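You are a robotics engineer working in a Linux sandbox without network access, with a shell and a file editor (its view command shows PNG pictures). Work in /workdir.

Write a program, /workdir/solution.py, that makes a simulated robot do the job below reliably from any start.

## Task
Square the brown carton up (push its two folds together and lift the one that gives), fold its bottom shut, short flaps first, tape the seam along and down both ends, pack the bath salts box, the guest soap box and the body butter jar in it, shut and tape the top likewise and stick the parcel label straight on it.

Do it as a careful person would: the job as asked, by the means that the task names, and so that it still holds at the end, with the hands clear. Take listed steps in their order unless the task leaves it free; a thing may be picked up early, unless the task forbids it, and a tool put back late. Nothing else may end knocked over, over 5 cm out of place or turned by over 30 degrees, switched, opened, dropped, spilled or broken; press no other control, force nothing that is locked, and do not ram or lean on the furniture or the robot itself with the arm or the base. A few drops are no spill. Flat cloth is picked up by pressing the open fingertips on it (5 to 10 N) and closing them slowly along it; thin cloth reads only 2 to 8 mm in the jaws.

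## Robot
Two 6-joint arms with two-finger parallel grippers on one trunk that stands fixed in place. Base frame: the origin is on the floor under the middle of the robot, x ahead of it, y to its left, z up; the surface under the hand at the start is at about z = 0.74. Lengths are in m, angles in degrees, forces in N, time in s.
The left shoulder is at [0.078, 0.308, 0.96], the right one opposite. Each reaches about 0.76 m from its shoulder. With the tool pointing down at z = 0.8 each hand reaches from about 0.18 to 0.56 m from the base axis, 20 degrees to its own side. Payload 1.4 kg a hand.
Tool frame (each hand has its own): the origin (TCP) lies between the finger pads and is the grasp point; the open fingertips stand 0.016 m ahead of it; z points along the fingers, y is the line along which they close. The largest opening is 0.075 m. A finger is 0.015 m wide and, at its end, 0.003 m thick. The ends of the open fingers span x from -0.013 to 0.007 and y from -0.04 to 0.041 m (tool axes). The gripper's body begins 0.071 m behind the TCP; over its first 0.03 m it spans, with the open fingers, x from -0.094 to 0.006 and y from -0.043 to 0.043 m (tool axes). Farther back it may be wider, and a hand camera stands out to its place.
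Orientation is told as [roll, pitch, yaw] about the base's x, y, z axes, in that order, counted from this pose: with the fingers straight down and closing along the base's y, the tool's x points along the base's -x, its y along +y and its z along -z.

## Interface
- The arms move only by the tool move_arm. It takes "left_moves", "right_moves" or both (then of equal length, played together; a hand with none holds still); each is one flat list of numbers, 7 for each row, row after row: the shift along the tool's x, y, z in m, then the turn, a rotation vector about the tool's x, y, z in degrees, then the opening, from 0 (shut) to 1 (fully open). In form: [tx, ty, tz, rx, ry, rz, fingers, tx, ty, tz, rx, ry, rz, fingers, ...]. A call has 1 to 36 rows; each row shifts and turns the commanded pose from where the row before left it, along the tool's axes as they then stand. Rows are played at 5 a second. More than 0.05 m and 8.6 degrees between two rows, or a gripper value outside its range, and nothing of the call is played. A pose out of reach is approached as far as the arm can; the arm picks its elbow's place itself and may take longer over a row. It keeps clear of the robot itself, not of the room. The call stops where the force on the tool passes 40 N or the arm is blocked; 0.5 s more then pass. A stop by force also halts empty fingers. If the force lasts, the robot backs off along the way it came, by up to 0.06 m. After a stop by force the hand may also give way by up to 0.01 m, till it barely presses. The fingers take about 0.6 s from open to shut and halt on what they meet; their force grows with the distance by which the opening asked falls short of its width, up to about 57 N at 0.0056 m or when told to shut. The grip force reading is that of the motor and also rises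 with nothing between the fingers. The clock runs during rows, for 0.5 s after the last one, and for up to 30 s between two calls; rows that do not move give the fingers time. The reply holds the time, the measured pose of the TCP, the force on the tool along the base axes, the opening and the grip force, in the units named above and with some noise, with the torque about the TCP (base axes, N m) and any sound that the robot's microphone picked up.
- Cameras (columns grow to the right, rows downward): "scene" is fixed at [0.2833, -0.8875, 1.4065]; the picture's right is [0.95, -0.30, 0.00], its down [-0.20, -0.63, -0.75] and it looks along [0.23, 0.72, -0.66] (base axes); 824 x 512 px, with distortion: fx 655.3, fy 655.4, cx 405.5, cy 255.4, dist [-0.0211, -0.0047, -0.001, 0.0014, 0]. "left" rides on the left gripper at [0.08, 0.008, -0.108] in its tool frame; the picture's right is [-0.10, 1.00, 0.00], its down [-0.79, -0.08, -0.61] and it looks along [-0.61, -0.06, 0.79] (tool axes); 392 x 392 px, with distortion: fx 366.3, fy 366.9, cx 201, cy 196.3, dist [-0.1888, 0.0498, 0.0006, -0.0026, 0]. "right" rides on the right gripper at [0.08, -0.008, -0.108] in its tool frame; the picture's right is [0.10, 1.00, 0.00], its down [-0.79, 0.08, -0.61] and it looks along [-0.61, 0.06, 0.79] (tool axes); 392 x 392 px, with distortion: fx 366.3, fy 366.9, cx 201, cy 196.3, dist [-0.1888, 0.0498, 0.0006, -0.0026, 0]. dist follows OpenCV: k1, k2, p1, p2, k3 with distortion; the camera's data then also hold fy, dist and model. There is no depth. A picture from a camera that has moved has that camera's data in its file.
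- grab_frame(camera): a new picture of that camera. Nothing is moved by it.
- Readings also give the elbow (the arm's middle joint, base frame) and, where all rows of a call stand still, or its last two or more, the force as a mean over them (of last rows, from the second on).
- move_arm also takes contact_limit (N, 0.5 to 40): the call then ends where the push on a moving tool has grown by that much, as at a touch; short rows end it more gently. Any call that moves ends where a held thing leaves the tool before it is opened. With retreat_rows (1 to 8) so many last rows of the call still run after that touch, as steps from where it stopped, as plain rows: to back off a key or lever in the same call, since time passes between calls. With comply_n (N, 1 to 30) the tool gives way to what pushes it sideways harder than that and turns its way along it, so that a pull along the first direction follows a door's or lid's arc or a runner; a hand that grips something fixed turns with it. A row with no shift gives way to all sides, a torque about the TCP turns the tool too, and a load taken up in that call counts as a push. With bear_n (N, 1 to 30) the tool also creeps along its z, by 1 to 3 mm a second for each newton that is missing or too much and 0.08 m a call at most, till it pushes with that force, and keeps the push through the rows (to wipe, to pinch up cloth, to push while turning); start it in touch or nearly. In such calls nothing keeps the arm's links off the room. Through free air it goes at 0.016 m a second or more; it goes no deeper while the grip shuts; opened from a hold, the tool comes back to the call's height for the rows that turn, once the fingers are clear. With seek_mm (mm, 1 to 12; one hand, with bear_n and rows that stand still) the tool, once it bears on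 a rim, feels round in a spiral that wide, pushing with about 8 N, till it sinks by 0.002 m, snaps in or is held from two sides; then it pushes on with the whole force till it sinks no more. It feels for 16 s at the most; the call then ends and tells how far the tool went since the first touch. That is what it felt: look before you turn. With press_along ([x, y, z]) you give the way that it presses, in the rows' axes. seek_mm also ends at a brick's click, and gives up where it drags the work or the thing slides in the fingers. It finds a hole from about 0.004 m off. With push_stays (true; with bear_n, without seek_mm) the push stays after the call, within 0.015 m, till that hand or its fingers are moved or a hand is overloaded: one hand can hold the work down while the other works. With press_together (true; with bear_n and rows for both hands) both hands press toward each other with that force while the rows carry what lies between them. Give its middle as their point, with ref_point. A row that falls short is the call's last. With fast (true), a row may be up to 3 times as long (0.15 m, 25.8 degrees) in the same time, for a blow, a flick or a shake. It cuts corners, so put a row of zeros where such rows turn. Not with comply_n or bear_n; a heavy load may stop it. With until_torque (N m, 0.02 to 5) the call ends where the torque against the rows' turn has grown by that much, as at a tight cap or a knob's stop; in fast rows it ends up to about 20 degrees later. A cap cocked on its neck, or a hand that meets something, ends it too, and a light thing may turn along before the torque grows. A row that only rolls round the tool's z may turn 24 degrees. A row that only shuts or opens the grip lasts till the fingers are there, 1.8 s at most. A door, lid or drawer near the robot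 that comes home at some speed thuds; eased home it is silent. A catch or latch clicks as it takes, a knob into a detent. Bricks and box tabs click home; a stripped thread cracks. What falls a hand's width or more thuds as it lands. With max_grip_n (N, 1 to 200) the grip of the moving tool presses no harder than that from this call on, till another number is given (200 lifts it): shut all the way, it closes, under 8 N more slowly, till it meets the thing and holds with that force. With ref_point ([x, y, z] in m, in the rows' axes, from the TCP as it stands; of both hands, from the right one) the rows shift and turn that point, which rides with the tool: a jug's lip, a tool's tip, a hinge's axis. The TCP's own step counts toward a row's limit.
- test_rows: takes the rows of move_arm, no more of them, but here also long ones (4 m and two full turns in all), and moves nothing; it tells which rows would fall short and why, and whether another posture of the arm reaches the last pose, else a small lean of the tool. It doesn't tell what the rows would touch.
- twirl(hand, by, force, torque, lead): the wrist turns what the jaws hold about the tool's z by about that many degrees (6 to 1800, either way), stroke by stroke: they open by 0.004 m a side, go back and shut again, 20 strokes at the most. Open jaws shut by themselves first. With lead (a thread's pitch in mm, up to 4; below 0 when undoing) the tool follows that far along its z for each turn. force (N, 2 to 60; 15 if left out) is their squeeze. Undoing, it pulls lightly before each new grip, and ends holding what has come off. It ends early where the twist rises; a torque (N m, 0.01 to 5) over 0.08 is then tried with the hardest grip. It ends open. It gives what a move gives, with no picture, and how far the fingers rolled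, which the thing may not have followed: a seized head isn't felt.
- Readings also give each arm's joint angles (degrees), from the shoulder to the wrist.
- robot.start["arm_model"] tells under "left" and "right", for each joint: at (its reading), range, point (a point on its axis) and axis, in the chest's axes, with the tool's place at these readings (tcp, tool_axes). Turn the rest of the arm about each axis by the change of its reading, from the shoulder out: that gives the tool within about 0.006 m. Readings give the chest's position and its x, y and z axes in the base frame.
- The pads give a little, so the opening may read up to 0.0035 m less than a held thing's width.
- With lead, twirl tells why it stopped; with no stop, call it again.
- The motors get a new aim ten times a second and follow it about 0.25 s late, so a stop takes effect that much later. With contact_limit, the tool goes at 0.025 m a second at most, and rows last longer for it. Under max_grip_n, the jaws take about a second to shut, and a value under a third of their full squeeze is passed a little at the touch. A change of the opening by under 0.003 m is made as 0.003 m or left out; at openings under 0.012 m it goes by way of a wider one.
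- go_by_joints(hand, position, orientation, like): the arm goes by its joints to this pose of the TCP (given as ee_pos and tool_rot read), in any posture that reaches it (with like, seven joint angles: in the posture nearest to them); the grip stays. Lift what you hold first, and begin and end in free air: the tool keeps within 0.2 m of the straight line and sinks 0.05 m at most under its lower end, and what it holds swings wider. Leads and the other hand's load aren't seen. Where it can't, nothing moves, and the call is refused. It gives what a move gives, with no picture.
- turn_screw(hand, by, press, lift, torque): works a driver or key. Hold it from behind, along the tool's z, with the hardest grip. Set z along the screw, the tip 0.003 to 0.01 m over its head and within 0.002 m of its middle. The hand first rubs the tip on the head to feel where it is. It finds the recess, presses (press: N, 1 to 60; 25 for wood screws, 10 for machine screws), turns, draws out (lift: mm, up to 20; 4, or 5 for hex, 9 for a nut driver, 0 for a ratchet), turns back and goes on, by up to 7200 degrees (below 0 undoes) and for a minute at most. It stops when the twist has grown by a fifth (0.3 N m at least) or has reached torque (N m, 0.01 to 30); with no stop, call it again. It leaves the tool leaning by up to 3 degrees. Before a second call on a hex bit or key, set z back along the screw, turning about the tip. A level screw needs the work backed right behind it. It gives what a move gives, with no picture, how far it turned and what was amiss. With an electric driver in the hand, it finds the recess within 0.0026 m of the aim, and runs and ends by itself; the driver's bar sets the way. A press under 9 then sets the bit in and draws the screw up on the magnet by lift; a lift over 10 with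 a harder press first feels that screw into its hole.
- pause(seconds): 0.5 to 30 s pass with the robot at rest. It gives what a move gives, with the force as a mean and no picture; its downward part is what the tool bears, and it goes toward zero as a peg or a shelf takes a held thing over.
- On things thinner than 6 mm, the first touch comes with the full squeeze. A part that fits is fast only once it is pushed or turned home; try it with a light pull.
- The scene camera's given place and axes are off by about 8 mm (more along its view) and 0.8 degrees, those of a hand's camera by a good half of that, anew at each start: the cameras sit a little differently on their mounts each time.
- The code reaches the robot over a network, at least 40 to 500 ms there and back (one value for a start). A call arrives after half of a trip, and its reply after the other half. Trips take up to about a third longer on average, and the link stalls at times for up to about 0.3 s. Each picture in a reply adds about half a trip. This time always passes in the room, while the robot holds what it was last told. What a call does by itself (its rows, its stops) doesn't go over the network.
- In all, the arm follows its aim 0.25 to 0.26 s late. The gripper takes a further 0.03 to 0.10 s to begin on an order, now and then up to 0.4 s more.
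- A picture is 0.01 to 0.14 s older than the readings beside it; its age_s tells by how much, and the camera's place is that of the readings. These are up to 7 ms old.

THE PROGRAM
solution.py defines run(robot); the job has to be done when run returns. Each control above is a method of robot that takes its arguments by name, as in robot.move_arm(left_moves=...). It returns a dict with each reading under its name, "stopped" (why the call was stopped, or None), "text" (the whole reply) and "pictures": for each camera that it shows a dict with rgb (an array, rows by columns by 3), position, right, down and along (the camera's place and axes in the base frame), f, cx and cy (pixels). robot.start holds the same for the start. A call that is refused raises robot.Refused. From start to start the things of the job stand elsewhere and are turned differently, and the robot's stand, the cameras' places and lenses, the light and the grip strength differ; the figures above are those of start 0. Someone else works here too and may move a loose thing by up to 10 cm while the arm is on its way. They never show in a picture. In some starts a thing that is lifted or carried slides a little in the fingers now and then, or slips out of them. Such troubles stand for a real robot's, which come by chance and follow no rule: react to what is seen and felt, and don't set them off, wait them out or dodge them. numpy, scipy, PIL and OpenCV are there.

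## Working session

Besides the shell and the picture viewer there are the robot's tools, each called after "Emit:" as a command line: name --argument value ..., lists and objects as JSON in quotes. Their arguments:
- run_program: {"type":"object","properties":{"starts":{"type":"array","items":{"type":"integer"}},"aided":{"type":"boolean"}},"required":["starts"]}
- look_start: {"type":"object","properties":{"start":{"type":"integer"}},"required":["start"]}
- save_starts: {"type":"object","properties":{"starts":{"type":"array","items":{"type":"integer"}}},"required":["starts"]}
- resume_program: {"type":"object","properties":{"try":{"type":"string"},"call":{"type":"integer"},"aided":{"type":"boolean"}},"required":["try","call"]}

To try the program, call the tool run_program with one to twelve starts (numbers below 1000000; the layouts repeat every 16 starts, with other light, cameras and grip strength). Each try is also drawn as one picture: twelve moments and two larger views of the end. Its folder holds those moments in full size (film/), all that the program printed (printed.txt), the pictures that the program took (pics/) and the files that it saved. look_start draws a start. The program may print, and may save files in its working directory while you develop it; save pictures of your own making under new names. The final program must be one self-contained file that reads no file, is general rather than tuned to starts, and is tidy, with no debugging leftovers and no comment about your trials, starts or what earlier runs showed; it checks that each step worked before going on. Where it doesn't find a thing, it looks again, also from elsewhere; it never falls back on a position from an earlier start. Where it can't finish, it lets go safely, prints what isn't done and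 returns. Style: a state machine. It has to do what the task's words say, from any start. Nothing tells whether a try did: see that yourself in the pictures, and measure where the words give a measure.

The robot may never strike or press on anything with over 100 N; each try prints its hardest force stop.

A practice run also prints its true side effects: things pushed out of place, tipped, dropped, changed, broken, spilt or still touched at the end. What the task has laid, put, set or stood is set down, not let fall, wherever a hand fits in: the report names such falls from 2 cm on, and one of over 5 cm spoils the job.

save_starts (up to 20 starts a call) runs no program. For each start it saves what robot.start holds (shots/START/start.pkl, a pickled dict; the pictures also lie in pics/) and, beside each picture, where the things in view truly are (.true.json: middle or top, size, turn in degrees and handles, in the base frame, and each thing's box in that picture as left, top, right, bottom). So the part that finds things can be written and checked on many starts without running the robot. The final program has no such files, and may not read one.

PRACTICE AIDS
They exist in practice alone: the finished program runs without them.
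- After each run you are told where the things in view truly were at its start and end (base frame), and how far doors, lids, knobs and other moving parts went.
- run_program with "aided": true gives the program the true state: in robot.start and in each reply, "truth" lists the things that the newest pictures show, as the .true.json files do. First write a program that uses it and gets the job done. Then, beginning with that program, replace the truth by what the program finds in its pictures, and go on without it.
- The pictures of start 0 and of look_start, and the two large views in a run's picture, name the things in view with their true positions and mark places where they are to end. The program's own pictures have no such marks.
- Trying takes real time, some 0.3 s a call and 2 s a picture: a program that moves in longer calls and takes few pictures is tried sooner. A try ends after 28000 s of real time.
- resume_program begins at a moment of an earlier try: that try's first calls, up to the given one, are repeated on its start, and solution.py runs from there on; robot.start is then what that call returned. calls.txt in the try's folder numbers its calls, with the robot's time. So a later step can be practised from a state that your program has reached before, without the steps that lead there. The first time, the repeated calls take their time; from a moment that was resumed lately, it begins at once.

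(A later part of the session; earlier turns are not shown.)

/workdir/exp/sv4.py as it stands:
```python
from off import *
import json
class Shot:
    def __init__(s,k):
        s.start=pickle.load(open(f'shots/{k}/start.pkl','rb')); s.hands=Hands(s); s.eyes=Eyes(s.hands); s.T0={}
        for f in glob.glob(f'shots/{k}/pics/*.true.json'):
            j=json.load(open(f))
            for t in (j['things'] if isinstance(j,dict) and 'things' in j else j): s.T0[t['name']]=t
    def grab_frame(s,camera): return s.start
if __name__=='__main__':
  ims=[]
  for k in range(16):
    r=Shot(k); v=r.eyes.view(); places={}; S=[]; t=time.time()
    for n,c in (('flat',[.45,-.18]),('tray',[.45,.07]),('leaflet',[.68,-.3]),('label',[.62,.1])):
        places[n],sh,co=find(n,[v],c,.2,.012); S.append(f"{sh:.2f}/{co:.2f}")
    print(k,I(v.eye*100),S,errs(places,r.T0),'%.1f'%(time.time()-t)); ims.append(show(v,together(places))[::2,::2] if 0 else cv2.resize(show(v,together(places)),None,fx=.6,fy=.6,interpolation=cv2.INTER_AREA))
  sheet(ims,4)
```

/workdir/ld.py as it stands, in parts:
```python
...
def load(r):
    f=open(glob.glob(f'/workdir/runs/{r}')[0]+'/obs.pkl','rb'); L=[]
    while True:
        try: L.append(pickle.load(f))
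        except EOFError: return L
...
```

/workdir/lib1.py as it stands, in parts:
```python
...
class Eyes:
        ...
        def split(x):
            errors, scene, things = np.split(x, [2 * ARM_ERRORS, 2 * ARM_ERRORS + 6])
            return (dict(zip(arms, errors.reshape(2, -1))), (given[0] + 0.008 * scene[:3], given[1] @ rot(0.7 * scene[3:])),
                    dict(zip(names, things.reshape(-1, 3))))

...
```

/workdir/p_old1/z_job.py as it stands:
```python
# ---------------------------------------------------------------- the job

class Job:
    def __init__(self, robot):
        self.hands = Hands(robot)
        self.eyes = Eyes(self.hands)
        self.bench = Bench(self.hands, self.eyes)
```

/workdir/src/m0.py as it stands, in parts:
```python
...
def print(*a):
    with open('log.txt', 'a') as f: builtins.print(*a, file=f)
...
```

```bash
cd /workdir; cat p/z_job.py p/dev.py
```

```text
# ---------------------------------------------------------------- the job

PATIENCE = 10
TASKS = {'bottom': 'shutting and taping the bottom', 'top': 'shutting and taping the top', 'gun': 'putting the tape gun back',
         'label': 'sticking the label on'}


class Job:
    """A state machine. Each state does one step; `judge` then looks at what came of it and chooses the next."""

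    def __init__(self, robot):
        self.hands = Hands(robot)
        self.eyes = Eyes(self.hands)
        self.bench = Bench(self.hands, self.eyes)
        self.arms = (self.hands.left, self.hands.right)
        self.to_pack = ['jar', 'soap', 'salts']
        self.undone = list(TASKS)
        self.gun_turned, self.jammed, self.goal, self.more_room = False, False, None, 0.0
        self.tries = collections.Counter()

    def run(self, state):
        while state:
            attempt = (state.__name__, len(self.undone), len(self.to_pack))
            self.tries[attempt] += 1
            if state != self.judge and self.tries[attempt] > PATIENCE:
                state = self.give_up
            try:
                state = state()
            except (Trouble, ValueError, self.hands.robot.Refused) as trouble:
                print(state.__name__ + ':', trouble)
                state = None if state == self.give_up else self.recover

    def survey(self):
        self.bench.survey()
        return self.square

    def judge(self):
        for arm in self.arms:
            arm.idle = True
        carton = self.bench.see_carton()
        if carton.lying:
            return self.turn_over if carton.lower else self.square if carton.skew < 72 else self.stand
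        if carton.lower and self.to_pack:
            return self.shift if self.misplaced(self.packing_place(), 0.04, 12) else self.pack
        if carton.shut:
            return self.judge_tape(carton)
        near_flap, right_flap, far_flap, left_flap = carton.flaps
        if self.misplaced(self.bench.work_place(0.155), 0.02 if far_flap < 30 else 0.04, 8):
            return self.shift
        if far_flap < 30:
            if min(left_flap, right_flap) >= 42:
                return self.far_flap
            return self.spread if self.jammed or max(near_flap, far_flap) > 6 else self.short_flaps
        return self.near_flap if near_flap < 30 else self.tape

    def judge_tape(self, carton):
        """Each strip covers the right end and half of the seam."""
        bench, half = self.bench, dots(np.linspace(0.006, 0.114, 13), [0], 0.003)
        if abs(wrap(carton.yaw + 90, 180)) > 35:
            return self.spin
        if self.misplaced(bench.work_place(0.2), 0.07, 12):
            return self.shift
        views = bench.views + ([] if tape_share(bench.views, carton, END_TAPE) > 0.8 else bench.see_right_end())
        log('TAPED', *(round(tape_share(views, carton, points), 2) for points in (half, half * [-1, 1, 1], END_TAPE)))
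        if tape_share(views, carton, half) < 0.95 or tape_share(views, carton, END_TAPE) < 0.8:
            return self.tape
        if tape_share(views, carton, half * [-1, 1, 1]) < 0.6:
            return self.spin
        side = 'top' if carton.lower else 'bottom'
        if side in self.undone:
            self.undone.remove(side)
        return self.turn_over if side == 'bottom' else self.return_gun if 'gun' in self.undone else self.label

    def misplaced(self, place, distance, angle):
        self.goal, carton = place, self.bench.carton
        return norm(carton.place[:2] - place) > distance or abs(wrap(carton.yaw + 90, 180)) > angle

    def packing_place(self):
        return self.bench.work_place(max(0.18, self.bench.work_place(0)[1] + 0.23) + self.more_room)

    def square(self):
        square_up(self.bench)
        return self.judge

    def stand(self):
        stand_up(self.bench)
        return self.judge

    def shift(self):
        carton = self.bench.carton
        (shift if carton.lower or carton.flaps[0] > 30 else drag)(self.bench, self.goal)
        return self.judge

    def spread(self):
        self.jammed = False
        for flap in (2, 0):
            if self.bench.carton.flaps[flap] > -4:
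                spread(self.bench, flap)
        return self.judge

    def short_flaps(self):
        self.jammed = True
        crease_short_flaps(self.bench)
        return self.judge

    def far_flap(self):
        self.jammed = False
        fold_far_flap(self.bench)
        return self.judge

    def near_flap(self):
        turn_flat(self.bench, 0)
        return self.judge

    def tape(self):
        bench = self.bench
        bench.see('gun')
        if not self.gun_turned:
            bench.homes['gun'] = bench.places['gun']
            pick_gun(bench, backward=False)
            put_gun(bench, gun_rest(bench))
            self.gun_turned = True
            return self.tape
        pick_gun(bench, backward=True)
        bring_gun(bench)
        hold_shut(bench)
        lay_strip(bench)
        let_go(bench)
        put_gun(bench, gun_rest(bench))
        return self.judge

    def spin(self):
        spin(self.bench, self.bench.work_place(0.2))
        return self.judge

    def turn_over(self):
        turn_over(self.bench, self.packing_place())
        return self.judge

    def pack(self):
        """An item counts as packed once it is seen in the carton, or was let go there and shows nowhere else."""
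        bench, name = self.bench, self.to_pack[0]
        try:
            bench.see(name)
        except NotFound:
            if not bench.carton.surrounds(bench.places[name]):
                raise
        if bench.carton.surrounds(bench.places[name]):
            del bench.places[self.to_pack.pop(0)]
            return self.judge
        if pack(bench, name):
            return self.pack
        self.more_room = min(self.more_room + 0.05, 0.1)
        return self.judge

    def return_gun(self):
        bench = self.bench
        bench.see('gun')
        miss = bench.places['gun'] - bench.homes['gun']
        if norm(miss[:2]) < 0.02 and abs(miss[2]) < 10:
            self.undone.remove('gun')
            return self.judge
        pick_gun(bench, backward=False)
        put_gun(bench, bench.homes['gun'])
        return self.return_gun

    def label(self):
        if not self.hands.left.holds:
            self.bench.see('label')
            take_label(self.bench)
        lay_label(self.bench)
        return self.press_label

    def press_label(self):
        for arm in self.arms:
            arm.idle = True
        self.bench.see_carton()
        press_label(self.bench)
        self.undone.remove('label')
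        return self.finish

    def finish(self):
        for arm in self.arms:
            self.hands.park(arm, self.bench.boxes())

    def give_up(self):
        """Lower what is still held till it touches, let go and get clear."""
        print('Not done:', ', '.join([TASKS[task] for task in self.undone] + ['packing the ' + name for name in self.to_pack]))
        for arm in self.arms:
            if arm.holds:
                arm.restart()
                with contextlib.suppress(Trouble):
                    self.hands.go(arm, arm.backed((TABLE - arm.tip()[2]) * UP), step=0.01, contact_limit=12)
            if not arm.idle:
                self.hands.draw_back(arm, TABLE + 0.3)
        self.finish()

    def recover(self):
        """Put back what the hands still hold, and draw them back."""
        bench = self.bench
        for arm in self.arms:
            if arm.holds and arm.holds[0] != 'label' and arm.width < 0.01:
                bench.places[arm.holds[0]], arm.holds = np.array([*arm.p[:2], arm.holds[1][2]]), None
            if not arm.holds and not arm.idle:
                self.hands.draw_back(arm, bench.carton.rim[2] + 0.11 if bench.carton else TABLE)
        for arm in self.arms:
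            if arm.holds:
                name, place, *pose = arm.holds
                arm.restart()
                self.hands.go(arm, arm.backed(0.02 * UP, 0.1 * UP), step=0.02)
                if name == 'gun':
                    put_gun(bench, place)
                elif name == 'label':
                    return self.label
                else:
                    bench.places[name] = place
                    set_down(bench, arm, name, [raised(pose[0], height) for height in (0.06, 0.015, 0)])
        return self.judge if bench.carton else self.survey


def run(robot):
    job = Job(robot)
    job.run(job.survey)
import pickle, builtins, time
np.set_printoptions(precision=4, suppress=True, linewidth=200)
def I(a): return '('+','.join(str(int(round(x))) for x in a)+')'
def log(*a):
    with open('log.txt','a') as f: builtins.print(*a,file=f)
class Spy:
    """dev wrapper: counts and records the calls"""
    def __init__(s,robot):
        s.robot=robot; s.auto=False; s.Refused=robot.Refused; s.start=robot.start; s.n=0; s.truth={}; s.hands=None; s.drift=None; s.state=None; s.t=0; s.note(s.start,'start',{})
    def note(s,r,name,kw):
        for t in r.get('truth') or []: s.truth[t['name']]=dict(t,n=s.n)
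        s.t=r.get('time',s.t)
        d={k:v for k,v in r.items() if k not in('pictures','arm_model')}
        d['pictures']={c:{k:v for k,v in p.items() if k!='rgb'} for c,p in (r.get('pictures') or {}).items()}
        if s.hands: d['cmd']={a.name:(a.command,a.goal) for a in (s.hands.left,s.hands.right)}
        pickle.dump(dict(d,n=s.n,call=name,kw=kw),open('obs.pkl','ab'))
        return r
    def __getattr__(s,name):
        def call(**kw):
            s.n+=1; r=s.note(getattr(s.robot,name)(**kw),name,kw)
            if name=='move_arm' and s.hands:
                extra=[l for l in r['text'].split('\n') if not l.startswith(('time','left_','right_','chest','left joints','right joints','stops so far'))]
                out=[]
                for a in (s.hands.left,s.hands.right):
                    if a.name+'_moves' in kw:
                        p=np.array(r[a.name+'_ee_pos']); a.read(r); out.append(f"{a.name[0].upper()}{I(a.tip()*1000)}e{I((a.p-a.goal[0])*1000)}f{I(a.force)}w{a.width*1000:.0f}")
                if s.auto: s.grab_frame(camera='scene')
                log(f'#{s.n}',*out,cstr(true_carton(s))+tilt_of(s) if s.drift is not None and 'brown carton back wall' in s.truth else '',' | '.join(extra).replace('the force on the tool passed its limit','F').replace('(the readings are from after the stop); the commanded pose is now the measured one','')[:200])
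            return r
        return call
    def mark(s,name,state):
        pickle.dump(dict(n=s.n,t=s.t,name=name,truth=s.truth,state=state),open(f'mark_{name}.pkl','wb'))
    def carton(s):
        T=s.truth; c=T.get('brown carton')
        if not c: return
        out=[f"{''.join(w[0] for w in n.split()[2:])}={t['now']:.0f}" for n,t in T.items() if n.startswith('brown carton ') and 'now' in t and abs(t['now'])>2.5]
        k=T.get('brown carton back wall',c)
        log('   carton',I((np.array(c['centre'])+k['centre'])*500),c.get('yaw'),c.get('tilt'),' '.join(sorted(out)))
TN={'salts':'bath salts box','soap':'guest soap box','jar':'body butter jar','label':'parcel label','tray':'toiletries tray','flat':'brown carton','gun':'blue tape gun','leaflet':'carton leaflet'}
def true_place(n,T):
    t=T[TN[n]]; return np.array([*(t['handles'][0]+.0055*heading(t['yaw']) if n=='gun' else t['centre'])[:2],t['yaw']+90*(n in('label','leaflet'))])
def errs(places,T): return ' '.join(f"{n}{I([*(1000*(p-true_place(n,T))[:2]),0 if n=='jar' else wrap(p[2]-true_place(n,T)[2],180)])}" if TN[n] in T and n!='leaflet' else f'{n}@{I(p*[1000,1000,1])}' for n,p in places.items())
def freeze(job):
    h,e,b=job.hands,job.eyes,job.bench; keep=lambda o:{k:v for k,v in vars(o).items() if isinstance(v,(int,float,str,bool,dict,list,tuple,set,np.ndarray,type(None))) and k not in('views','arms')}
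    return dict(arms={a.name:vars(a) for a in (h.left,h.right)},mounts={a.name:m for a,m in e.mounts.items()},scene=e.scene,errors=e.errors,given=e.given,
                bench=keep(b),carton=b.carton and vars(b.carton),job=keep(job),drift=getattr(h.robot,'drift',None) if isinstance(getattr(h.robot,'drift',None),np.ndarray) else None)
def thaw(job,s):
    h,e,b=job.hands,job.eyes,job.bench
    for a in (h.left,h.right): vars(a).update(s['arms'][a.name]); e.mounts[a]=s['mounts'][a.name]
    e.scene,e.errors,e.given=s['scene'],s['errors'],s['given']; vars(b).update(s['bench']); vars(job).update(s['job']); h.robot.drift=s['drift']
    [vars(a).setdefault('weight',0.) for a in (h.left,h.right)]; b.carton=Carton(0,0,0); vars(b.carton).update(s['carton']); b.carton.shut=b.carton.flaps.min()>89
def frame_drift(job):
    b,T=job.bench,job.hands.robot.truth; c=b.carton; P=dict(b.places,flat=np.array([*c.place[:2],c.yaw])); N=[n for n in P if n not in('leaflet','tray','gun') and TN[n] in T]+['flat']*2
    A=np.array([complex(*true_place(n,T)[:2]) for n in N]); B=np.array([complex(*P[n][:2]) for n in N]); r=((B-B.mean())*np.conj(A-A.mean())).sum(); r/=abs(r)
    t=B.mean()-r*A.mean(); return np.array([t.real,t.imag,np.degrees(np.angle(r))])
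def ours(spy,p): return rot(spy.drift[2]*UP)@np.array(p,float)+[*spy.drift[:2],0]
def true_carton(spy):
    T=spy.truth; c=T['brown carton']; f=ours(spy,c['centre']); yaw=wrap(c['yaw']+spy.drift[2]+90,180)-90; u=heading(yaw); v=heading(yaw+90)
    W={n:t for n,t in T.items() if n.startswith('brown carton ') and 'now' in t}; walls=[t for n,t in W.items() if n.endswith('wall')]; w=max(walls,key=lambda t:t['n'])
    skew=180-w['now'] if 'back' in w['name'] else w['now']; k=ours(spy,T['brown carton back wall']['centre']); d=k-f
    flaps=[t for n,t in W.items() if n.endswith('flap')]
    if abs(d[2])>.7*norm(d-u*(d@u)) and f[2]<.76 or f[2]>.89 or skew<25:
        low=f if f[2]<k[2] else k; C=Carton(*low[:2],yaw,skew,lying=True)
    else:
        d=d*np.sign(d@v); m=(f+k)/2; C=Carton(*m[:2],yaw,math.degrees(math.atan2((d@v)*.17/.174,d@u)),lower=90*(f[2]<.83))
    lower=[]
    for t in flaps:
        p=ours(spy,t['pivot'])
        if (p-C.middle)@C.axes[:,2]>0: C.flaps[np.argmin([norm(p-C.wall(i)[0]) for i in range(4)])]=t['now']
        else: lower.append(t['now'])
    if C.lying and lower and np.mean(lower)>45: C.lower=90
    return C
def tilt_of(s):
    T=s.truth; d=np.array(T['brown carton back wall']['centre'])-T['brown carton']['centre']; v=heading(T['brown carton']['yaw']+90); v*=np.sign(v[0]); m=(np.array(T['brown carton back wall']['centre'])+T['brown carton']['centre'])/2
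    return f" t{math.degrees(math.atan2(d@v,d[2])):.0f} z{m[2]*1000:.0f}"
def cstr(C): return f"{'lie' if C.lying else 'up' if C.lower else 'legs'}{I([*C.place[:2]*1000,C.yaw,C.skew])}{I(C.flaps)}"
def true_roller(b):
    spy=b.hands.robot
    if not hasattr(spy,'truth'): return ''
    t=spy.truth['blue tape gun']; c=ours(spy,t['centre']); d=unit(c-ours(spy,t['handles'][0])); n=b.hands.right.R@b.grip[1].T@UP; n=unit(n-d*(d@n))
    X=rot(-10.25*n)@d; C=true_carton(spy); ax=np.column_stack([b.carton.u,b.carton.v,UP])
    return 'true'+I((c+0.1418*X-0.051*np.cross(n,X)-C.rim)@ax*1000)+f" lean {math.degrees(math.atan2(-X@ax[:,0],-X[2])):.0f} pitch {math.degrees(math.asin(X@ax[:,1])):.0f} age {spy.n-t['n']}"
def true_miss(b,n,p):
    spy=b.hands.robot
    if getattr(spy,'drift',None) is None: return ''
    if n=='carton':
        C=true_carton(spy); return 'miss'+I([*(p.place-C.place)[:2]*1000,wrap(p.yaw-C.yaw,180),p.skew-C.skew])+I(p.flaps-C.flaps)*(not C.lying)+('' if (p.lying,p.lower)==(C.lying,C.lower) else ' TRULY '+cstr(C))
    t=true_place(n,spy.truth); t=np.array([*ours(spy,[*t[:2],0])[:2],t[2]+spy.drift[2]]); return 'miss'+I([*(p-t)[:2]*1000,0 if n=='jar' else wrap(p[2]-t[2],180)])+f" tilt{spy.truth[TN[n]].get('tilt',0):.0f}"
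def true_label(b):
    spy=b.hands.robot
    if getattr(spy,'drift',None) is None: return ''
    spy.grab_frame(camera='scene'); t=spy.truth['parcel label']; C=true_carton(spy)
    return 'label'+I((ours(spy,t['centre'])-C.rim)@C.axes*1000)+f" yaw{wrap(t['yaw']+spy.drift[2]-C.yaw+90,180):.1f} tilt{t['tilt']}"+I((np.array(t['foot_top_z'])-C.rim[2])*1000)
def in_carton(b):
    spy=b.hands.robot; C=true_carton(spy); log('IN',*[n+I((ours(spy,spy.truth[TN[n]]['centre'])-C.place)@C.axes*1000)+f"t{spy.truth[TN[n]].get('tilt',0)}" for n in ITEMS if TN[n] in spy.truth])
def run(robot):
    global print
    import traceback
    print=lambda *a:(log('PRINT',*a),builtins.print(*[str(x)[:90] for x in a]))
    spy=Spy(robot); first='survey'
    if MARK: spy.start=dict(spy.pause(seconds=0.5),pictures={c:dict(position=[0,0,0],right=[1,0,0],down=[0,1,0],along=[0,0,1]) for c in('scene','left','right')})
    job=Job(spy); spy.hands=job.hands; spy.drift=None; count=[0]
    if MARK:
        M=min(pickle.loads(bytes.fromhex(MARK)),key=lambda m:.01*abs(m['t']-spy.t)+100*sum(norm(m['state']['arms'][a]['reading'][0]-spy.start[a+'_ee_pos']) for a in('left','right')))
        spy.truth.update({n:t for n,t in M['truth'].items() if n not in spy.truth}); thaw(job,M['state']); spy.n+=M['n']; first=FIRST or M['name'].split('-')[-1]
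    def wrap_state(name):
        f=getattr(job,name)
        def state():
            if name!='survey' and job.bench.carton: spy.mark(f'{spy.n:04d}-{name}',freeze(job))
            log('==',name,spy.n,f't={spy.t:.0f}'); spy.auto=name in AUTO; count[0]+=name=='recover'
            if name in STOP or count[0]>TROUBLES: log('HALT'); spy.grab_frame(camera='scene'); return None
            try: nxt=f()
            except Trouble: spy.grab_frame(camera='scene'); raise
            if name=='survey' and spy.truth: spy.drift=frame_drift(job); log('RES',errs(job.bench.places,spy.truth),spy.drift)
            if name=='judge' and job.bench.carton.lower and len(job.to_pack)<3 and not job.bench.carton.flaps.max()>30 and spy.drift is not None: in_carton(job.bench)
            if name=='finish': log('END',true_label(job.bench))
            return nxt
        state.__name__=name; setattr(job,name,state)
    for name in STATES: wrap_state(name)
    try: job.run(getattr(job,first))
    except Exception as e: log('CRASH',traceback.format_exc()); builtins.print('CRASH',repr(e)[:100])
STATES='survey judge square stand shift spread short_flaps far_flap near_flap tape spin turn_over pack return_gun label press_label finish recover give_up'.split()
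FIRST=None; AUTO=(); STOP=(); TROUBLES=4
```

```bash
cd /workdir; grep -h "out of reach" runs/1{0,1}*/log.txt | cut -c1-420 | tail -12; cat > /tmp/q.py <<'E'
from ld import load
for r in ('111_start9','111_start13'):
    for o in load(r):
        if 'out of reach' in o.get('text',''):
            print(r,o['n'],[l for l in o['text'].split('\n') if 'reach' in l or 'command' in l], o['stopped'])
E
PYTHONPATH=. python3 /tmp/q.py; cat ld.py | head -20; cat ed.py; cat exp/plan.py
```

```text
#773 L(385,-13,858)e(5,12,52)f(-10,5,0)w0 R(223,-276,884)e(-7,-11,79)f(2,0,3)w0 up(298,-146,-122,90)(1,0,5,1) t92 z795 right hand out of reach, approached as far as the arm can: row 2 (row 2: the arm would meet the robot's body; short by 0.028 m and 4.0 degrees)
PRINT shift: a pose was out of reach
far (-12,2,54) [ 0.5 -0.4  0.4] 17.2 None ['right hand out of reach, approached as far as the arm can: row 2 (row 2: joint 4 at its end (1 is at the shoulder); short by 0.026 m and 0.0 degrees)']
#226 R(539,-287,1077)e(-3,2,44)f(-6,4,-5)w45 legs(449,-264,-89,75)(-1,5,-1,1) t90 z876 right hand out of reach, approached as far as the arm can: row 11 (row 11: joint 4 at its end (1 is at the shoulder); short by 0.013 m and 2.0 degrees)
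PRINT spread: a pose was out of reach
#258 R(505,-326,1151)e(-38,-84,120)f(6,0,2)w45 legs(444,-244,-82,77)(-1,8,-1,2) t90 z876 right hand out of reach, approached as far as the arm can: row 8 (row 8: joint 4 at its end (1 is at the shoulder); short by 0.013 m and 2.0 degrees)
PRINT spread: a pose was out of reach
#410 L(409,-254,960)e(0,7,-1)f(-3,5,0)w0 legs(551,-329,-4,92)(90,90,90,90) t-90 z876 left hand out of reach, approached as far as the arm can: row 20 (row 20: the arm would meet the other arm; short by 0.008 m and 1.0 degrees)
PRINT spin: a pose was out of reach
#691 R(496,60,828)e(7,11,-165)f(4,4,-2)w0 up(480,-287,-86,88)(1,1,1,1) t90 z792 right hand out of reach, approached as far as the arm can: row 4 (row 4: the arm can't take that pose from this posture; short by 0.017 m and 0.0 degrees)
#126 R(360,-288,1041)e(-141,-1,66)f(0,0,1)w12 legs(341,-265,-87,86)(0,1,0,0) t56 z900 right hand out of reach, approached as far as the arm can: row 1 (row 1: the arm can't take that pose from this posture; short by 0.0 m and 3.0 degrees)
PRINT stand: a pose was out of reach
111_start9 126 ["right hand out of reach, approached as far as the arm can: row 1 (row 1: the arm can't take that pose from this posture; short by 0.0 m and 3.0 degrees)"] None
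111_start13 410 ['left hand out of reach, approached as far as the arm can: row 20 (row 20: the arm would meet the other arm; short by 0.008 m and 1.0 degrees)'] None
111_start13 691 ["right hand out of reach, approached as far as the arm can: row 4 (row 4: the arm can't take that pose from this posture; short by 0.017 m and 0.0 degrees)"] None
import pickle,glob
def load(r):
    f=open(glob.glob(f'/workdir/runs/{r}')[0]+'/obs.pkl','rb'); L=[]
    while True:
        try: L.append(pickle.load(f))
        except EOFError: return L
if __name__=='__main__':
    import sys
    r,a,b,*names=sys.argv[1:]; last=None
    for d in load(r):
        if int(a)<=d['n']<=int(b):
            s=' '.join(f"{k}{[round(x*1000) for x in t['centre']]}y{t.get('yaw',0):.0f}t{t.get('tilt',0):.0f}" for t in d.get('truth') or [] for k in names if t['name'].endswith(k) or t['name'].endswith(k+' box'))
            if s and s!=last: print(d['n'],s.replace(', ',',')); last=s
def sub(f,*pairs):
    s=open('/workdir/'+f).read()
    for a,b in zip(pairs[::2],pairs[1::2]):
        assert s.count(a)==1,(f,a,s.count(a)); s=s.replace(a,b)
    open('/workdir/'+f,'w').write(s)
def cut(f,a,b,new):
    """replace from a up to (not including) b; b=None: to the end"""
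    s=open('/workdir/'+f).read(); assert s.count(a)==1,(f,a,s.count(a)); i=s.index(a); j=len(s) if b is None else s.index(b,i+1)
    open('/workdir/'+f,'w').write(s[:i]+new+s[j:])
"""offline feasibility of the stages on all layouts: plan.py stage[,stage] [layouts]"""
from sv4 import *
import lib1,os
GUN={6:(.448,-.587,-7),9:(.467,-.641,17),13:(.536,-.665,-24),4:(.459,-.489,-1),14:(.541,-.62,0)}
LEAF={0:(725,-257,2),1:(740,-300,10),2:(725,-182,-14),3:(674,-252,0),4:(714,-206,6),5:(726,-240,0),6:(671,-212,-5),7:(636,-242,0),8:(750,-266,-5),9:(708,-350,-14),10:(674,-176,6),11:(730,-215,-10),12:(676,-323,5),13:(755,-390,8),14:(728,-285,0),15:(729,-287,0)}
class Fake:
    class Refused(Exception): pass
    def __init__(s,k):
        s.start=pickle.load(open(f'shots/{k}/start.pkl','rb')); s.t=0; s.bad=[]
        s.P={h:[np.array(s.start[h+'_ee_pos']),axes_from_reading(s.start[h+'_tool_rot'])] for h in('left','right')}; s.w={'left':.075,'right':.075}; s.n=0
    def r(s):
        r=dict(s.start,text='',time=s.t,stopped=None)
        for h,(p,R) in s.P.items(): r[h+'_ee_pos']=p; r[h+'_tool_rot']=Rotation.from_matrix(R@DOWN).as_euler('xyz',degrees=True); r[h+'_gripper_width']=s.w[h]
        return r
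    def move_arm(s,left_moves=None,right_moves=None,**k):
        s.n+=1; worst={}
        for i in range(int(len(left_moves or right_moves)//7*(.3 if 'contact_limit' in k else 1))):
            for h,m,sd in(('left',left_moves,1),('right',right_moves,-1)):
                if m: row=np.array(m[7*i:7*i+7]); p,R=s.P[h]; s.P[h]=[p+R@row[:3],R@rot(row[3:6])]; s.w[h]=max(row[6]*.075,getattr(s,'held',.003))
            J={sd:inverse(sd,*s.P[h]) for h,sd in(('left',1),('right',-1))}
            for h,sd in(('left',1),('right',-1)):
                for key,val in ((f'slack{slack(J[sd]).argmin()}',slack(J[sd]).min()-1),('room',1000*clearance(sd,J[sd],hand_balls(s.w[h]/.075,False),s.bench.boxes('carton','gun') if s.bench.homes else []).min()-3)): worst[h[0]+key]=min(worst.get(h[0]+key,0),val)
            worst['arms']=min(worst.get('arms',0),1000*clearance(1,J[1],hand_balls(s.w['left']/.075,False),[],arm_balls(-1,J[-1],hand_balls(s.w['right']/.075))).min()+5)
        s.bad+=[f'#{s.n}{k}{v:.0f}' for k,v in worst.items() if v<-.5]; s.t+=len(left_moves or right_moves)/35+0.8; return dict(s.r(),stopped='touch' if 'contact_limit' in k else None)
    def grab_frame(s,camera): return s.r()
    def pause(s,seconds): s.t+=seconds; return s.r()
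def setup(k):
    T=Shot(k).T0; rb=Fake(k); job=Job(rb); b=rb.bench=job.bench
    tray=true_place('tray',T) if TN['tray'] in T else np.array([*{0:(.49,.06),8:(.5,.1)}[k],-90.]); g=GUN.get(k,(tray[0]+.04,tray[1]-.66,0))
    OFF={'salts':(0,.05),'soap':(-.042,-.045),'jar':(.055,-.045)}; b.places={n:true_place(n,T) if TN[n] in T else tray+rot(tray[2]*UP)@[*OFF[n],0] for n in('salts','soap','jar','label')}; b.places.update(tray=tray,leaflet=np.array(LEAF[k])*[.001,.001,1],gun=np.array([*(np.array([*g[:2],0])+rot(g[2]*UP)@[-.0885,-.017,0])[:2],g[2]]))
    b.homes=dict(b.places); b.carton=Carton(*true_place('flat',T),skew=FLAT_SKEW,lying=True); return rb,job,b
def look(b): b.eyes.look(b.carton.middle+.05*UP,b.boxes(),(b.hands.right,b.hands.left),distances=(.38,.56))
def up(b,room,flaps,lower=0,skew=90,yaw=-90): b.carton=Carton(*b.work_place(room,float(os.environ.get('NEAR',.45))),yaw,skew,flaps,lower)
def prep(b,name,lower):
    c=b.carton
    if name=='stand_up': b.carton=Carton(*(c.place+.045*c.u)[:2],c.yaw,86,lying=True)
    if name=='lay': up(b,.2,(90,90,90,90))
    if name=='rise': b.carton=Carton(*b.work_place(.2),-90,lower=90,lying=True)
    if name=='crease_short_flaps': up(b,.155,(0,0,0,0),lower,80)
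    if name=='trap_short_flaps': up(b,.155,(0,60,0,60),lower)
    if name=='far': up(b,.155,(0,60,0,60),lower)
    if name=='near': up(b,.155,(0,88,50,88),lower)
    if name=='hold_shut': up(b,.155,(50,88,50,88),lower)
    if name in('tape','spins'): up(b,.155,(45,88,45,88) if name=='tape' else (90,)*4,lower)
    if name=='packing': up(b,max(.18,b.work_place(0)[1]+.23),(0,0,0,0),90)
    if name=='flip': up(b,.2,(90,)*4)
    if name=='dragging': b.carton=Carton(*(b.work_place(.155,.38)+[[.03,.03],[-.02,-.03]][lower]),[-100,-80][lower],84)
    if name=='slide': up(b,.13,(0,0,0,0),lower,yaw=-102)
lib1.rise=lambda b:tip_over(b,b.work_place(.155)); lib1.lay=lambda b:tip_over(b,b.work_place(.2))
lib1.Bench.confirm=lambda *a:None; lib1.Bench.confirm_carton=lambda b,*a:b.hands.settle(*a); lib1.Eyes.glance=lambda *a:None; lib1.true_roller=lambda b:''
lib1.dragging=lambda b:drag(b,b.work_place(.155))
lib1.far=fold_far_flap; lib1.near=lambda b:turn_flat(b,0); lib1.slide=lambda b:shift(b,b.work_place(.155))
def tape(b):
    rb=b.hands.robot; rb.held=.022; pick_gun(b,False); r=gun_rest(b); lib1.log('rest',I((r-b.homes['gun'])*[1000,1000,1]),I(r*[1000,1000,1]),'leaflet %.0f'%(1000*(min(x.distance(SHAPES['gun'].placed(*r).edges[:,0]).min() for x in SHAPES['leaflet'].placed(*b.places['leaflet']).solids))))
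    put_gun(b,r); pick_gun(b,True); bring_gun(b); hold_shut(b); lay_strip(b); let_go(b); put_gun(b,r); pick_gun(b,False); put_gun(b,b.homes['gun'])
def spins(b): spin(b,b.work_place(.2)); spin(b,b.work_place(.2))
def packing(b):
    rb=b.hands.robot; rb.held=.049
    for n in ('jar','soap','salts'):
        for i in range(3):
            b.hands.left.idle=b.hands.right.idle=True
            if pack(b,n): break
lib1.packing=packing; lib1.flip=lambda b:turn_over(b,b.work_place(.17))
lib1.tape=tape; lib1.spins=spins
if __name__=='__main__':
  for name in sys.argv[1].split(','):
    print(name); name,_,lower=name.partition(':')
    for k in map(int,sys.argv[2:]) if sys.argv[2:] else range(16):
        rb,job,b=setup(k); out=[]; lib1.log=lambda *a:a[0] in('gap','fork','slant','lean','gunwidth','width','   roller') or out.append(' '.join(map(str,a))); prep(b,name,int(lower or 0)); t=time.time(); look(b); rb.bad=[]; rb.n=0
        try: getattr(lib1,name)(b)
        except Trouble as e: out.append(f'TROUBLE#{rb.n} {e}')
        if rb.bad or out: print(' ',k,*rb.bad,*out,'%.0fs'%(time.time()-t))
```

```bash
cd /workdir; cat st.sh sm.sh; grep -n "== turn_over" runs/111_start15/log.txt runs/109_start7/log.txt; awk '/== turn_over/{f=1} f{print; n++} n>34{exit}' runs/111_start15/log.txt | cut -c1-170
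```

```text
#!/bin/bash
# st.sh RUN fromcall tocall : log lines between the calls
awk -v a=$2 -v b=$3 '/^#/{n=substr($1,2)+0} /^==/{n=$3} n>=a&&n<=b' runs/$1/log.txt | grep -v roller | sed -E 's/ t-?90 z[0-9]+//; s/ t=[0-9]+//; s/stopped in row/STOP/' | cut -c1-${W:-140}
#!/bin/bash
# sm.sh RUNGLOB: states (abbreviated), prints, tape shares
for d in runs/$1; do echo "--- $d"; awk '/^==/{ if($2!="judge") printf "%s%s ", $2, ($2=="recover"||$2=="give_up"?"@"$3:"")} /^PRINT|^CRASH/{printf "[%s] ", substr($0,7,70)} /^TAPED/{ if(!(($2=="1.0"&&$4=="1.0")||($3=="1.0"&&$4=="0.0"))) printf "{%s %s %s} ", $2,$3,$4} /^DOUBT/{printf "? "} /^END/{printf "%s", $0} END{print ""}' $d/log.txt | sed 's/short_flaps far_flap near_flap/FLAPS/g; s/tape spin spin tape/TAPE/g; s/pack pack pack pack pack pack/PACK6/; s/return_gun return_gun label press_label finish/FIN/'; done
runs/111_start15/log.txt:334:== turn_over 412 t=832
runs/109_start7/log.txt:394:== turn_over 493 t=984
== turn_over 412 t=832
#413 R(368,-377,1010)e(4,4,1)f(-6,0,-4)w75 legs(466,-255,-94,91)(90,90,90,90) t-90 z876 
#414 L(466,-93,945)e(0,-1,5)f(-5,1,1)w0 legs(466,-255,-94,91)(90,90,90,90) t-90 z876 
#415 R(450,-418,939)e(0,-1,-2)f(-6,6,-2)w0 legs(466,-255,-94,91)(90,90,90,90) t-90 z876 
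#417 L(467,-92,940)e(0,0,0)f(-12,6,-2)w0 R(450,-417,942)e(1,-1,0)f(1,1,1)w0 legs(466,-255,-94,91)(90,90,90,90) t-90 z876 
CONFIRM legs(468,-255,-93,89)(90,90,90,90) 153 96 0.77 miss(2,-1,1,-1)(0,0,0,0)
#422 L(461,-110,839)e(-4,2,-1)f(-10,5,1)w0 R(453,-396,841)e(3,0,0)f(-8,6,0)w0 legs(466,-255,-94,91)(90,90,90,90) t-90 z876 
#424 L(465,-111,833)e(-1,1,-7)f(12,-5,-2)w0 R(449,-395,839)e(-1,0,-2)f(-2,1,-2)w0 legs(466,-255,-94,91)(90,90,90,90) t-90 z876 
#425 L(468,-131,841)e(4,9,-9)f(-9,11,1)w0 R(448,-377,841)e(-3,-15,-12)f(-4,-4,0)w0 legs(470,-256,-95,90)(90,90,90,90) t-89 z880 
gap -0.0027040907442856185
#426 L(451,-121,871)e(5,9,-12)f(-1,6,-3)w0 R(428,-366,874)e(-4,-14,-13)f(6,-10,-2)w0 legs(463,-246,-96,90)(4,90,90,90) t-69 z901 
#427 L(417,-106,901)e(-4,12,-15)f(10,2,-1)w0 R(416,-354,909)e(-1,-12,-12)f(6,-11,-1)w0 lie(451,-232,-92,90)(90,0,0,0) t113 z873 
#429 L(437,-108,867)e(-3,10,-7)f(-11,14,2)w0 R(436,-355,868)e(-2,-14,-8)f(-7,-3,1)w0 up(440,-231,-91,90)(0,0,4,0) t50 z836 
#430 L(469,-112,845)e(4,8,-8)f(-11,11,0)w0 R(462,-358,846)e(-1,-17,-10)f(-9,-1,0)w0 up(455,-234,-92,90)(0,0,4,0) t74 z814 
#431 L(481,-111,825)e(1,9,-10)f(6,3,1)w0 R(474,-357,828)e(-3,-16,-10)f(-11,0,0)w0 up(460,-233,-91,89)(0,0,4,0) t88 z796 
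#432 L(486,-93,823)e(6,-2,-2)f(-9,4,2)w0 R(474,-372,826)e(-5,2,0)f(-2,1,-3)w0 up(460,-232,-92,90)(0,0,4,0) t90 z792 
#433 L(484,-56,927)e(4,-1,-8)f(1,0,-2)w0 R(477,-411,931)e(-2,-1,-5)f(0,0,-3)w0 up(460,-232,-92,90)(0,0,4,0) t90 z792 
== judge 433 t=875
#434 R(375,-193,1074)e(-2,3,2)f(4,-1,3)w75 up(460,-232,-92,90)(0,0,4,0) t90 z792 
#435 L(457,-40,1019)e(0,-1,-6)f(11,0,1)w75 up(460,-232,-92,90)(0,0,4,0) t90 z792 
CARTON up(462,-231,-91,90)(0,0,3,-1) 593 0.79 miss(2,1,0,0)(1,0,-1,-1)
== pack 439 t=882
#440 L(445,13,952)e(-1,-2,0)f(9,-2,1)w75 up(460,-232,-92,90)(0,0,4,0) t90 z792 
#441 R(404,-101,1087)e(0,0,-6)f(-6,0,-3)w75 up(460,-232,-92,90)(0,0,4,0) t90 z792 
SEE jar (-1,1,0) [1.   0.56] miss(0,1,0) tilt0
rooms jar (-4,1,7,6,-1,-7,-13,-19,-26,-15,-2,8,-2,-14,-25) (5,5,89) direct 14
#446 L(366,378,1008)e(2,-3,0)f(5,2,1)w75 up(460,-232,-92,90)(0,0,4,0) t90 z792 
#447 R(442,-4,797)e(-4,-1,0)f(0,0,3)w75 up(460,-232,-92,90)(0,0,4,0) t90 z792 
#449 R(446,-3,797)e(-1,0,-1)f(-2,-2,3)w75 up(460,-232,-92,90)(0,0,4,0) t90 z792 
CONFIRM jar (2,3,0) [0.84 0.38] miss(2,3,0) tilt0
#453 R(445,-3,756)e(-1,0,-2)f(1,1,2)w75 up(460,-232,-92,90)(0,0,4,0) t90 z792 
#454 R(446,-3,755)e(-1,0,-2)f(-6,-5,1)w48 up(460,-232,-92,90)(0,0,4,0) t90 z792 
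width 0.0484
#455 R(451,0,813)e(4,3,-4)f(-1,0,-5)w48 up(460,-232,-92,90)(0,0,4,0) t90 z792 
#456 R(460,-279,974)e(4,2,0)f(-7,-2,-4)w48 up(460,-232,-92,90)(0,0,4,0) t90 z792 
```

```bash
cd /workdir; for d in runs/1{05,09,11}_start*; do echo -n "$(basename $d): "; awk '/== turn_over/{f=1} f&&/^CARTON/{print; exit}' $d/log.txt | cut -c1-120; done | grep CARTON; ls runs/112*; tail -40 runs/112*/log.txt | cut -c1-170
```

```text
105_start0: CARTON up(480,-234,-89,90)(0,0,0,-1) 580 0.85 miss(1,1,0,0)(0,0,-1,-1)
105_start10: 105_start2: CARTON up(445,-229,-92,90)(0,-1,-1,-2) 659 0.84 miss(1,-1,0,-1)(0,-1,-2,-2)
105_start3: CARTON up(454,-232,-90,90)(1,0,1,-1) 589 0.78 miss(1,-1,0,-1)(1,0,0,-1)
105_start4: 105_start6: CARTON up(451,-228,-92,90)(0,-1,2,-1) 581 0.75 miss(3,2,0,1)(0,-1,-1,0)
109_start1: CARTON up(450,-231,-92,90)(1,0,-1,0) 757 0.81 miss(1,-1,-1,1)(0,0,-2,-1)
109_start10: CARTON legs(422,-227,-87,90)(90,90,90,90) 146 0.57 miss(1,2,0,0)(1,0,2,0)
109_start11: CARTON up(467,-231,-90,90)(-1,-1,2,-1) 538 0.81 miss(1,-1,0,0)(-1,-1,2,-1)
109_start5: CARTON legs(478,-223,-86,90)(90,90,90,90) 374 0.77 miss(1,1,1,-1)(0,0,0,0)
109_start7: CARTON up(446,-231,-93,91)(2,1,5,-2) 561 0.81 miss(1,1,0,0)(1,0,-1,-1)
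109_start8: CARTON up(462,-227,-88,90)(1,1,-1,-1) 597 0.8 miss(0,0,0,0)(0,0,0,-1)
111_start10: CARTON up(442,-231,-90,90)(1,0,-3,-1) 645 0.82 miss(0,1,0,0)(0,0,-2,-1)
111_start11: CARTON up(447,-227,-91,90)(2,-1,1,-1) 656 0.82 miss(1,0,0,0)(0,-1,0,-1)
111_start12: 111_start13: CARTON lie(630,-304,-111,87)(4,2,0,1) 342 0.79 miss(1,1,0,-4)
111_start14: CARTON up(466,-224,-87,89)(1,0,3,0) 476 0.74 miss(1,2,0,-1)(0,0,2,0)
111_start15: CARTON up(462,-231,-91,90)(0,0,3,-1) 593 0.79 miss(2,1,0,0)(1,0,-1,-1)
111_start4: CARTON up(443,-225,-91,90)(3,2,-1,-2) 664 0.83 miss(3,-2,0,0)(2,2,-1,-2)
111_start6: CARTON up(446,-231,-90,90)(2,-2,0,-1) 656 0.78 miss(3,3,0,0)(0,-1,-1,-1)
111_start7: CARTON up(450,-228,-93,90)(2,1,-1,-2) 624 0.83 miss(1,0,-1,1)(1,0,-1,-2)
calls.txt
film
film.png
log.txt
obs.pkl
pics
printed.txt
solution.py
#251 R(367,-378,1008)e(3,4,-1)f(-6,1,-3)w75 legs(459,-105,-94,89)(44,86,36,87) t90 z876 
#253 L(486,-24,1070)e(2,-3,3)f(-8,3,-4)w75 legs(459,-105,-94,89)(44,86,36,87) t90 z876 
#255 L(470,-24,1016)e(0,0,3)f(0,1,0)w75 legs(459,-105,-94,89)(44,86,36,87) t90 z876 
#258 L(470,-24,1010)e(0,0,-1)f(-8,4,-4)w75 legs(459,-105,-94,89)(44,86,36,87) t90 z876 
CONFIRM legs(461,-102,-94,89)(44,21,36,87) 148 87 0.78 miss(2,3,0,-1)(0,-66,0,0)
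#263 L(466,-22,999)e(-4,2,-5)f(9,-3,5)w75 legs(460,-105,-95,90)(43,87,42,87) t90 z876 
#265 L(468,-24,989)e(-2,0,-6)f(11,-4,5)w75 legs(460,-105,-95,90)(43,87,44,87) t90 z876 
#267 L(469,-24,982)e(-1,0,-3)f(10,-4,4)w75 legs(460,-105,-95,90)(46,87,47,87) t90 z876 
#269 L(469,-24,976)e(-1,0,-1)f(-10,4,-3)w75 legs(460,-105,-95,90)(49,87,49,87) t90 z876 
#271 L(467,-24,970)e(-1,-1,-1)f(9,-3,6)w75 legs(460,-105,-95,90)(53,88,55,88) t90 z876 
#273 L(465,-24,965)e(-1,-2,0)f(9,-2,6)w75 legs(460,-105,-95,90)(56,88,59,88) t90 z876 
#275 L(464,-24,960)e(-1,-3,0)f(8,-3,7)w75 legs(460,-105,-95,90)(60,88,64,88) t90 z876 
#277 L(464,-24,956)e(0,-4,3)f(7,-3,7)w75 legs(460,-105,-95,90)(63,88,66,88) t90 z876 
#279 L(463,-24,949)e(0,-6,5)f(6,-2,9)w75 legs(460,-105,-95,90)(70,89,73,89) t90 z876 
#281 L(463,-25,944)e(2,-9,9)f(4,-2,11)w75 legs(460,-105,-95,90)(75,89,77,89) t90 z876 
#283 L(463,-24,938)e(3,-11,13)f(1,-1,10)w75 legs(460,-105,-95,90)(81,89,82,89) t90 z876 
#285 L(462,-24,931)e(4,-14,16)f(4,0,16)w74 legs(460,-105,-95,90)(90,90,89,90) t90 z876 
#287 L(462,-24,930)e(4,-16,18)f(3,1,17)w75 legs(460,-105,-95,90)(90,90,89,90) t90 z876 
#289 L(461,-24,929)e(5,-18,21)f(1,1,17)w75 legs(460,-105,-95,90)(90,90,89,90) t90 z876 
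#291 L(461,-24,929)e(5,-20,23)f(-3,3,18)w75 legs(460,-105,-95,90)(90,90,90,90) t90 z876 
#293 L(460,-23,927)e(6,-21,24)f(1,0,21)w75 legs(460,-105,-95,90)(90,90,90,90) t90 z876 
fork -0.0003876823360901005
HELD legs(461,-103,-94,90)(90,90,90,90) 16 0.27 miss(1,2,1,0)(0,0,0,0) was miss(0,2,1,-1)(-45,-
```

```bash
cd /workdir; cat > /tmp/q.py <<'E'
from ld import load
import sys,glob,os
for r in sys.argv[1:]:
    L=load(r); last=None; print(r)
    marks={int(f.split('mark_')[1][:4]):f.split('-')[-1][:-4] for f in glob.glob(f'runs/{r}/mark_*') if 'judge' not in f}
    T={}; st=''
    for o in L:
        for t in o.get('truth') or []: T[t['name']]=t
        s=[round(t['now']) for n,t in sorted(T.items()) if 'flap' in n and 'top' in n and 'now' in t]
        if last is None: print([n for n in sorted(T) if 'flap' in n and 'top' in n])
        if last is None or len(s)!=len(last) or max(abs(a-b) for a,b in zip(s,last))>=2: print(f"{st}#{o['n']}{s}",end=' '); last=s
        st=marks.get(o['n'],st)
        if st=='pack': break
    print()
E
PYTHONPATH=. python3 /tmp/q.py 111_start15 109_start7 111_start14 111_start4
```

```text
111_start15
['brown carton front top flap', 'brown carton left top flap']
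#0[0, 0] #2[0, 0, 0, 0] stand#117[0, 3, 0, 0] stand#119[0, 1, 0, 0] stand#125[15, 0, 0, 0] stand#126[4, 0, 0, 0] far_flap#170[8, 0, 0, 0] far_flap#172[6, 2, 0, 0] far_flap#174[3, 4, 0, 0] far_flap#176[3, 1, 0, 0] far_flap#178[2, 3, 0, 0] far_flap#180[5, 0, 0, 0] far_flap#188[3, 1, 0, 0] far_flap#191[5, 0, 0, 0] near_flap#214[7, -1, 0, 0] near_flap#215[5, 1, 0, 0] near_flap#217[3, 3, 0, 0] tape#305[3, 0, 0, 0] tape#396[5, 0, 0, 0] 
109_start7
['brown carton front top flap', 'brown carton left top flap']
#0[0, 0] #1[0, 0, 0] #2[0, 0, 0, 0] stand#122[0, 2, 1, 0] short_flaps#184[18, 1, 5, -6] short_flaps#186[19, 1, 1, -1] short_flaps#187[7, 1, 1, -1] short_flaps#202[11, -1, 1, -1] short_flaps#204[8, 0, 1, -1] far_flap#230[6, 0, 1, -1] far_flap#243[9, 0, 1, -1] far_flap#247[13, 0, 1, -1] far_flap#249[10, 2, 1, -1] far_flap#250[7, -2, 1, -1] far_flap#252[6, 3, 1, -1] far_flap#254[8, 1, 1, -1] far_flap#266[10, 0, 1, -1] far_flap#268[7, 0, 1, -1] near_flap#288[9, -1, 1, -1] near_flap#291[8, 1, 1, -1] near_flap#293[6, 2, 1, -1] tape#347[7, 0, 1, -1] spin#385[7, 2, 1, -1] tape#462[3, 4, 1, -1] tape#482[5, 2, 1, -1] 
111_start14
['brown carton back top flap', 'brown carton front top flap', 'brown carton left top flap']
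#0[0, 0, 0] #43[0, 0, 0, 0] stand#116[0, 4, 0, 0] stand#117[0, 2, 0, 0] short_flaps#141[0, 0, 0, 0] far_flap#165[2, 0, 0, 0] far_flap#169[1, 2, 0, 0] far_flap#170[-1, 3, 0, 0] far_flap#172[1, 0, 0, 0] far_flap#176[3, 0, 0, 0] far_flap#185[1, -1, 0, 0] far_flap#188[3, 0, 0, 0] near_flap#210[5, -1, 0, 0] near_flap#213[3, 1, 0, 0] near_flap#216[1, 2, 0, 0] 
111_start4
['brown carton back top flap', 'brown carton front top flap', 'brown carton left top flap']
#0[0, 0, 0] #7[0, 0, 0, 0] shift#143[2, 1, 0, 0] far_flap#189[4, 0, 0, 0] far_flap#191[1, 2, 0, 0] far_flap#193[-1, 2, 0, 0] far_flap#195[0, 0, 0, 0] far_flap#199[2, 1, 0, 0] far_flap#200[2, -1, 0, 0] far_flap#208[0, -1, 0, 0] far_flap#210[1, 1, 0, 0] far_flap#211[2, -1, 0, 0] near_flap#233[4, -1, 0, 0] near_flap#235[2, 1, 0, 0] near_flap#237[0, 3, 0, 0] near_flap#242[1, 1, 0, 0] tape#396[-3, 1, 0, 0] tape#400[0, 1, 0, 0] 
```

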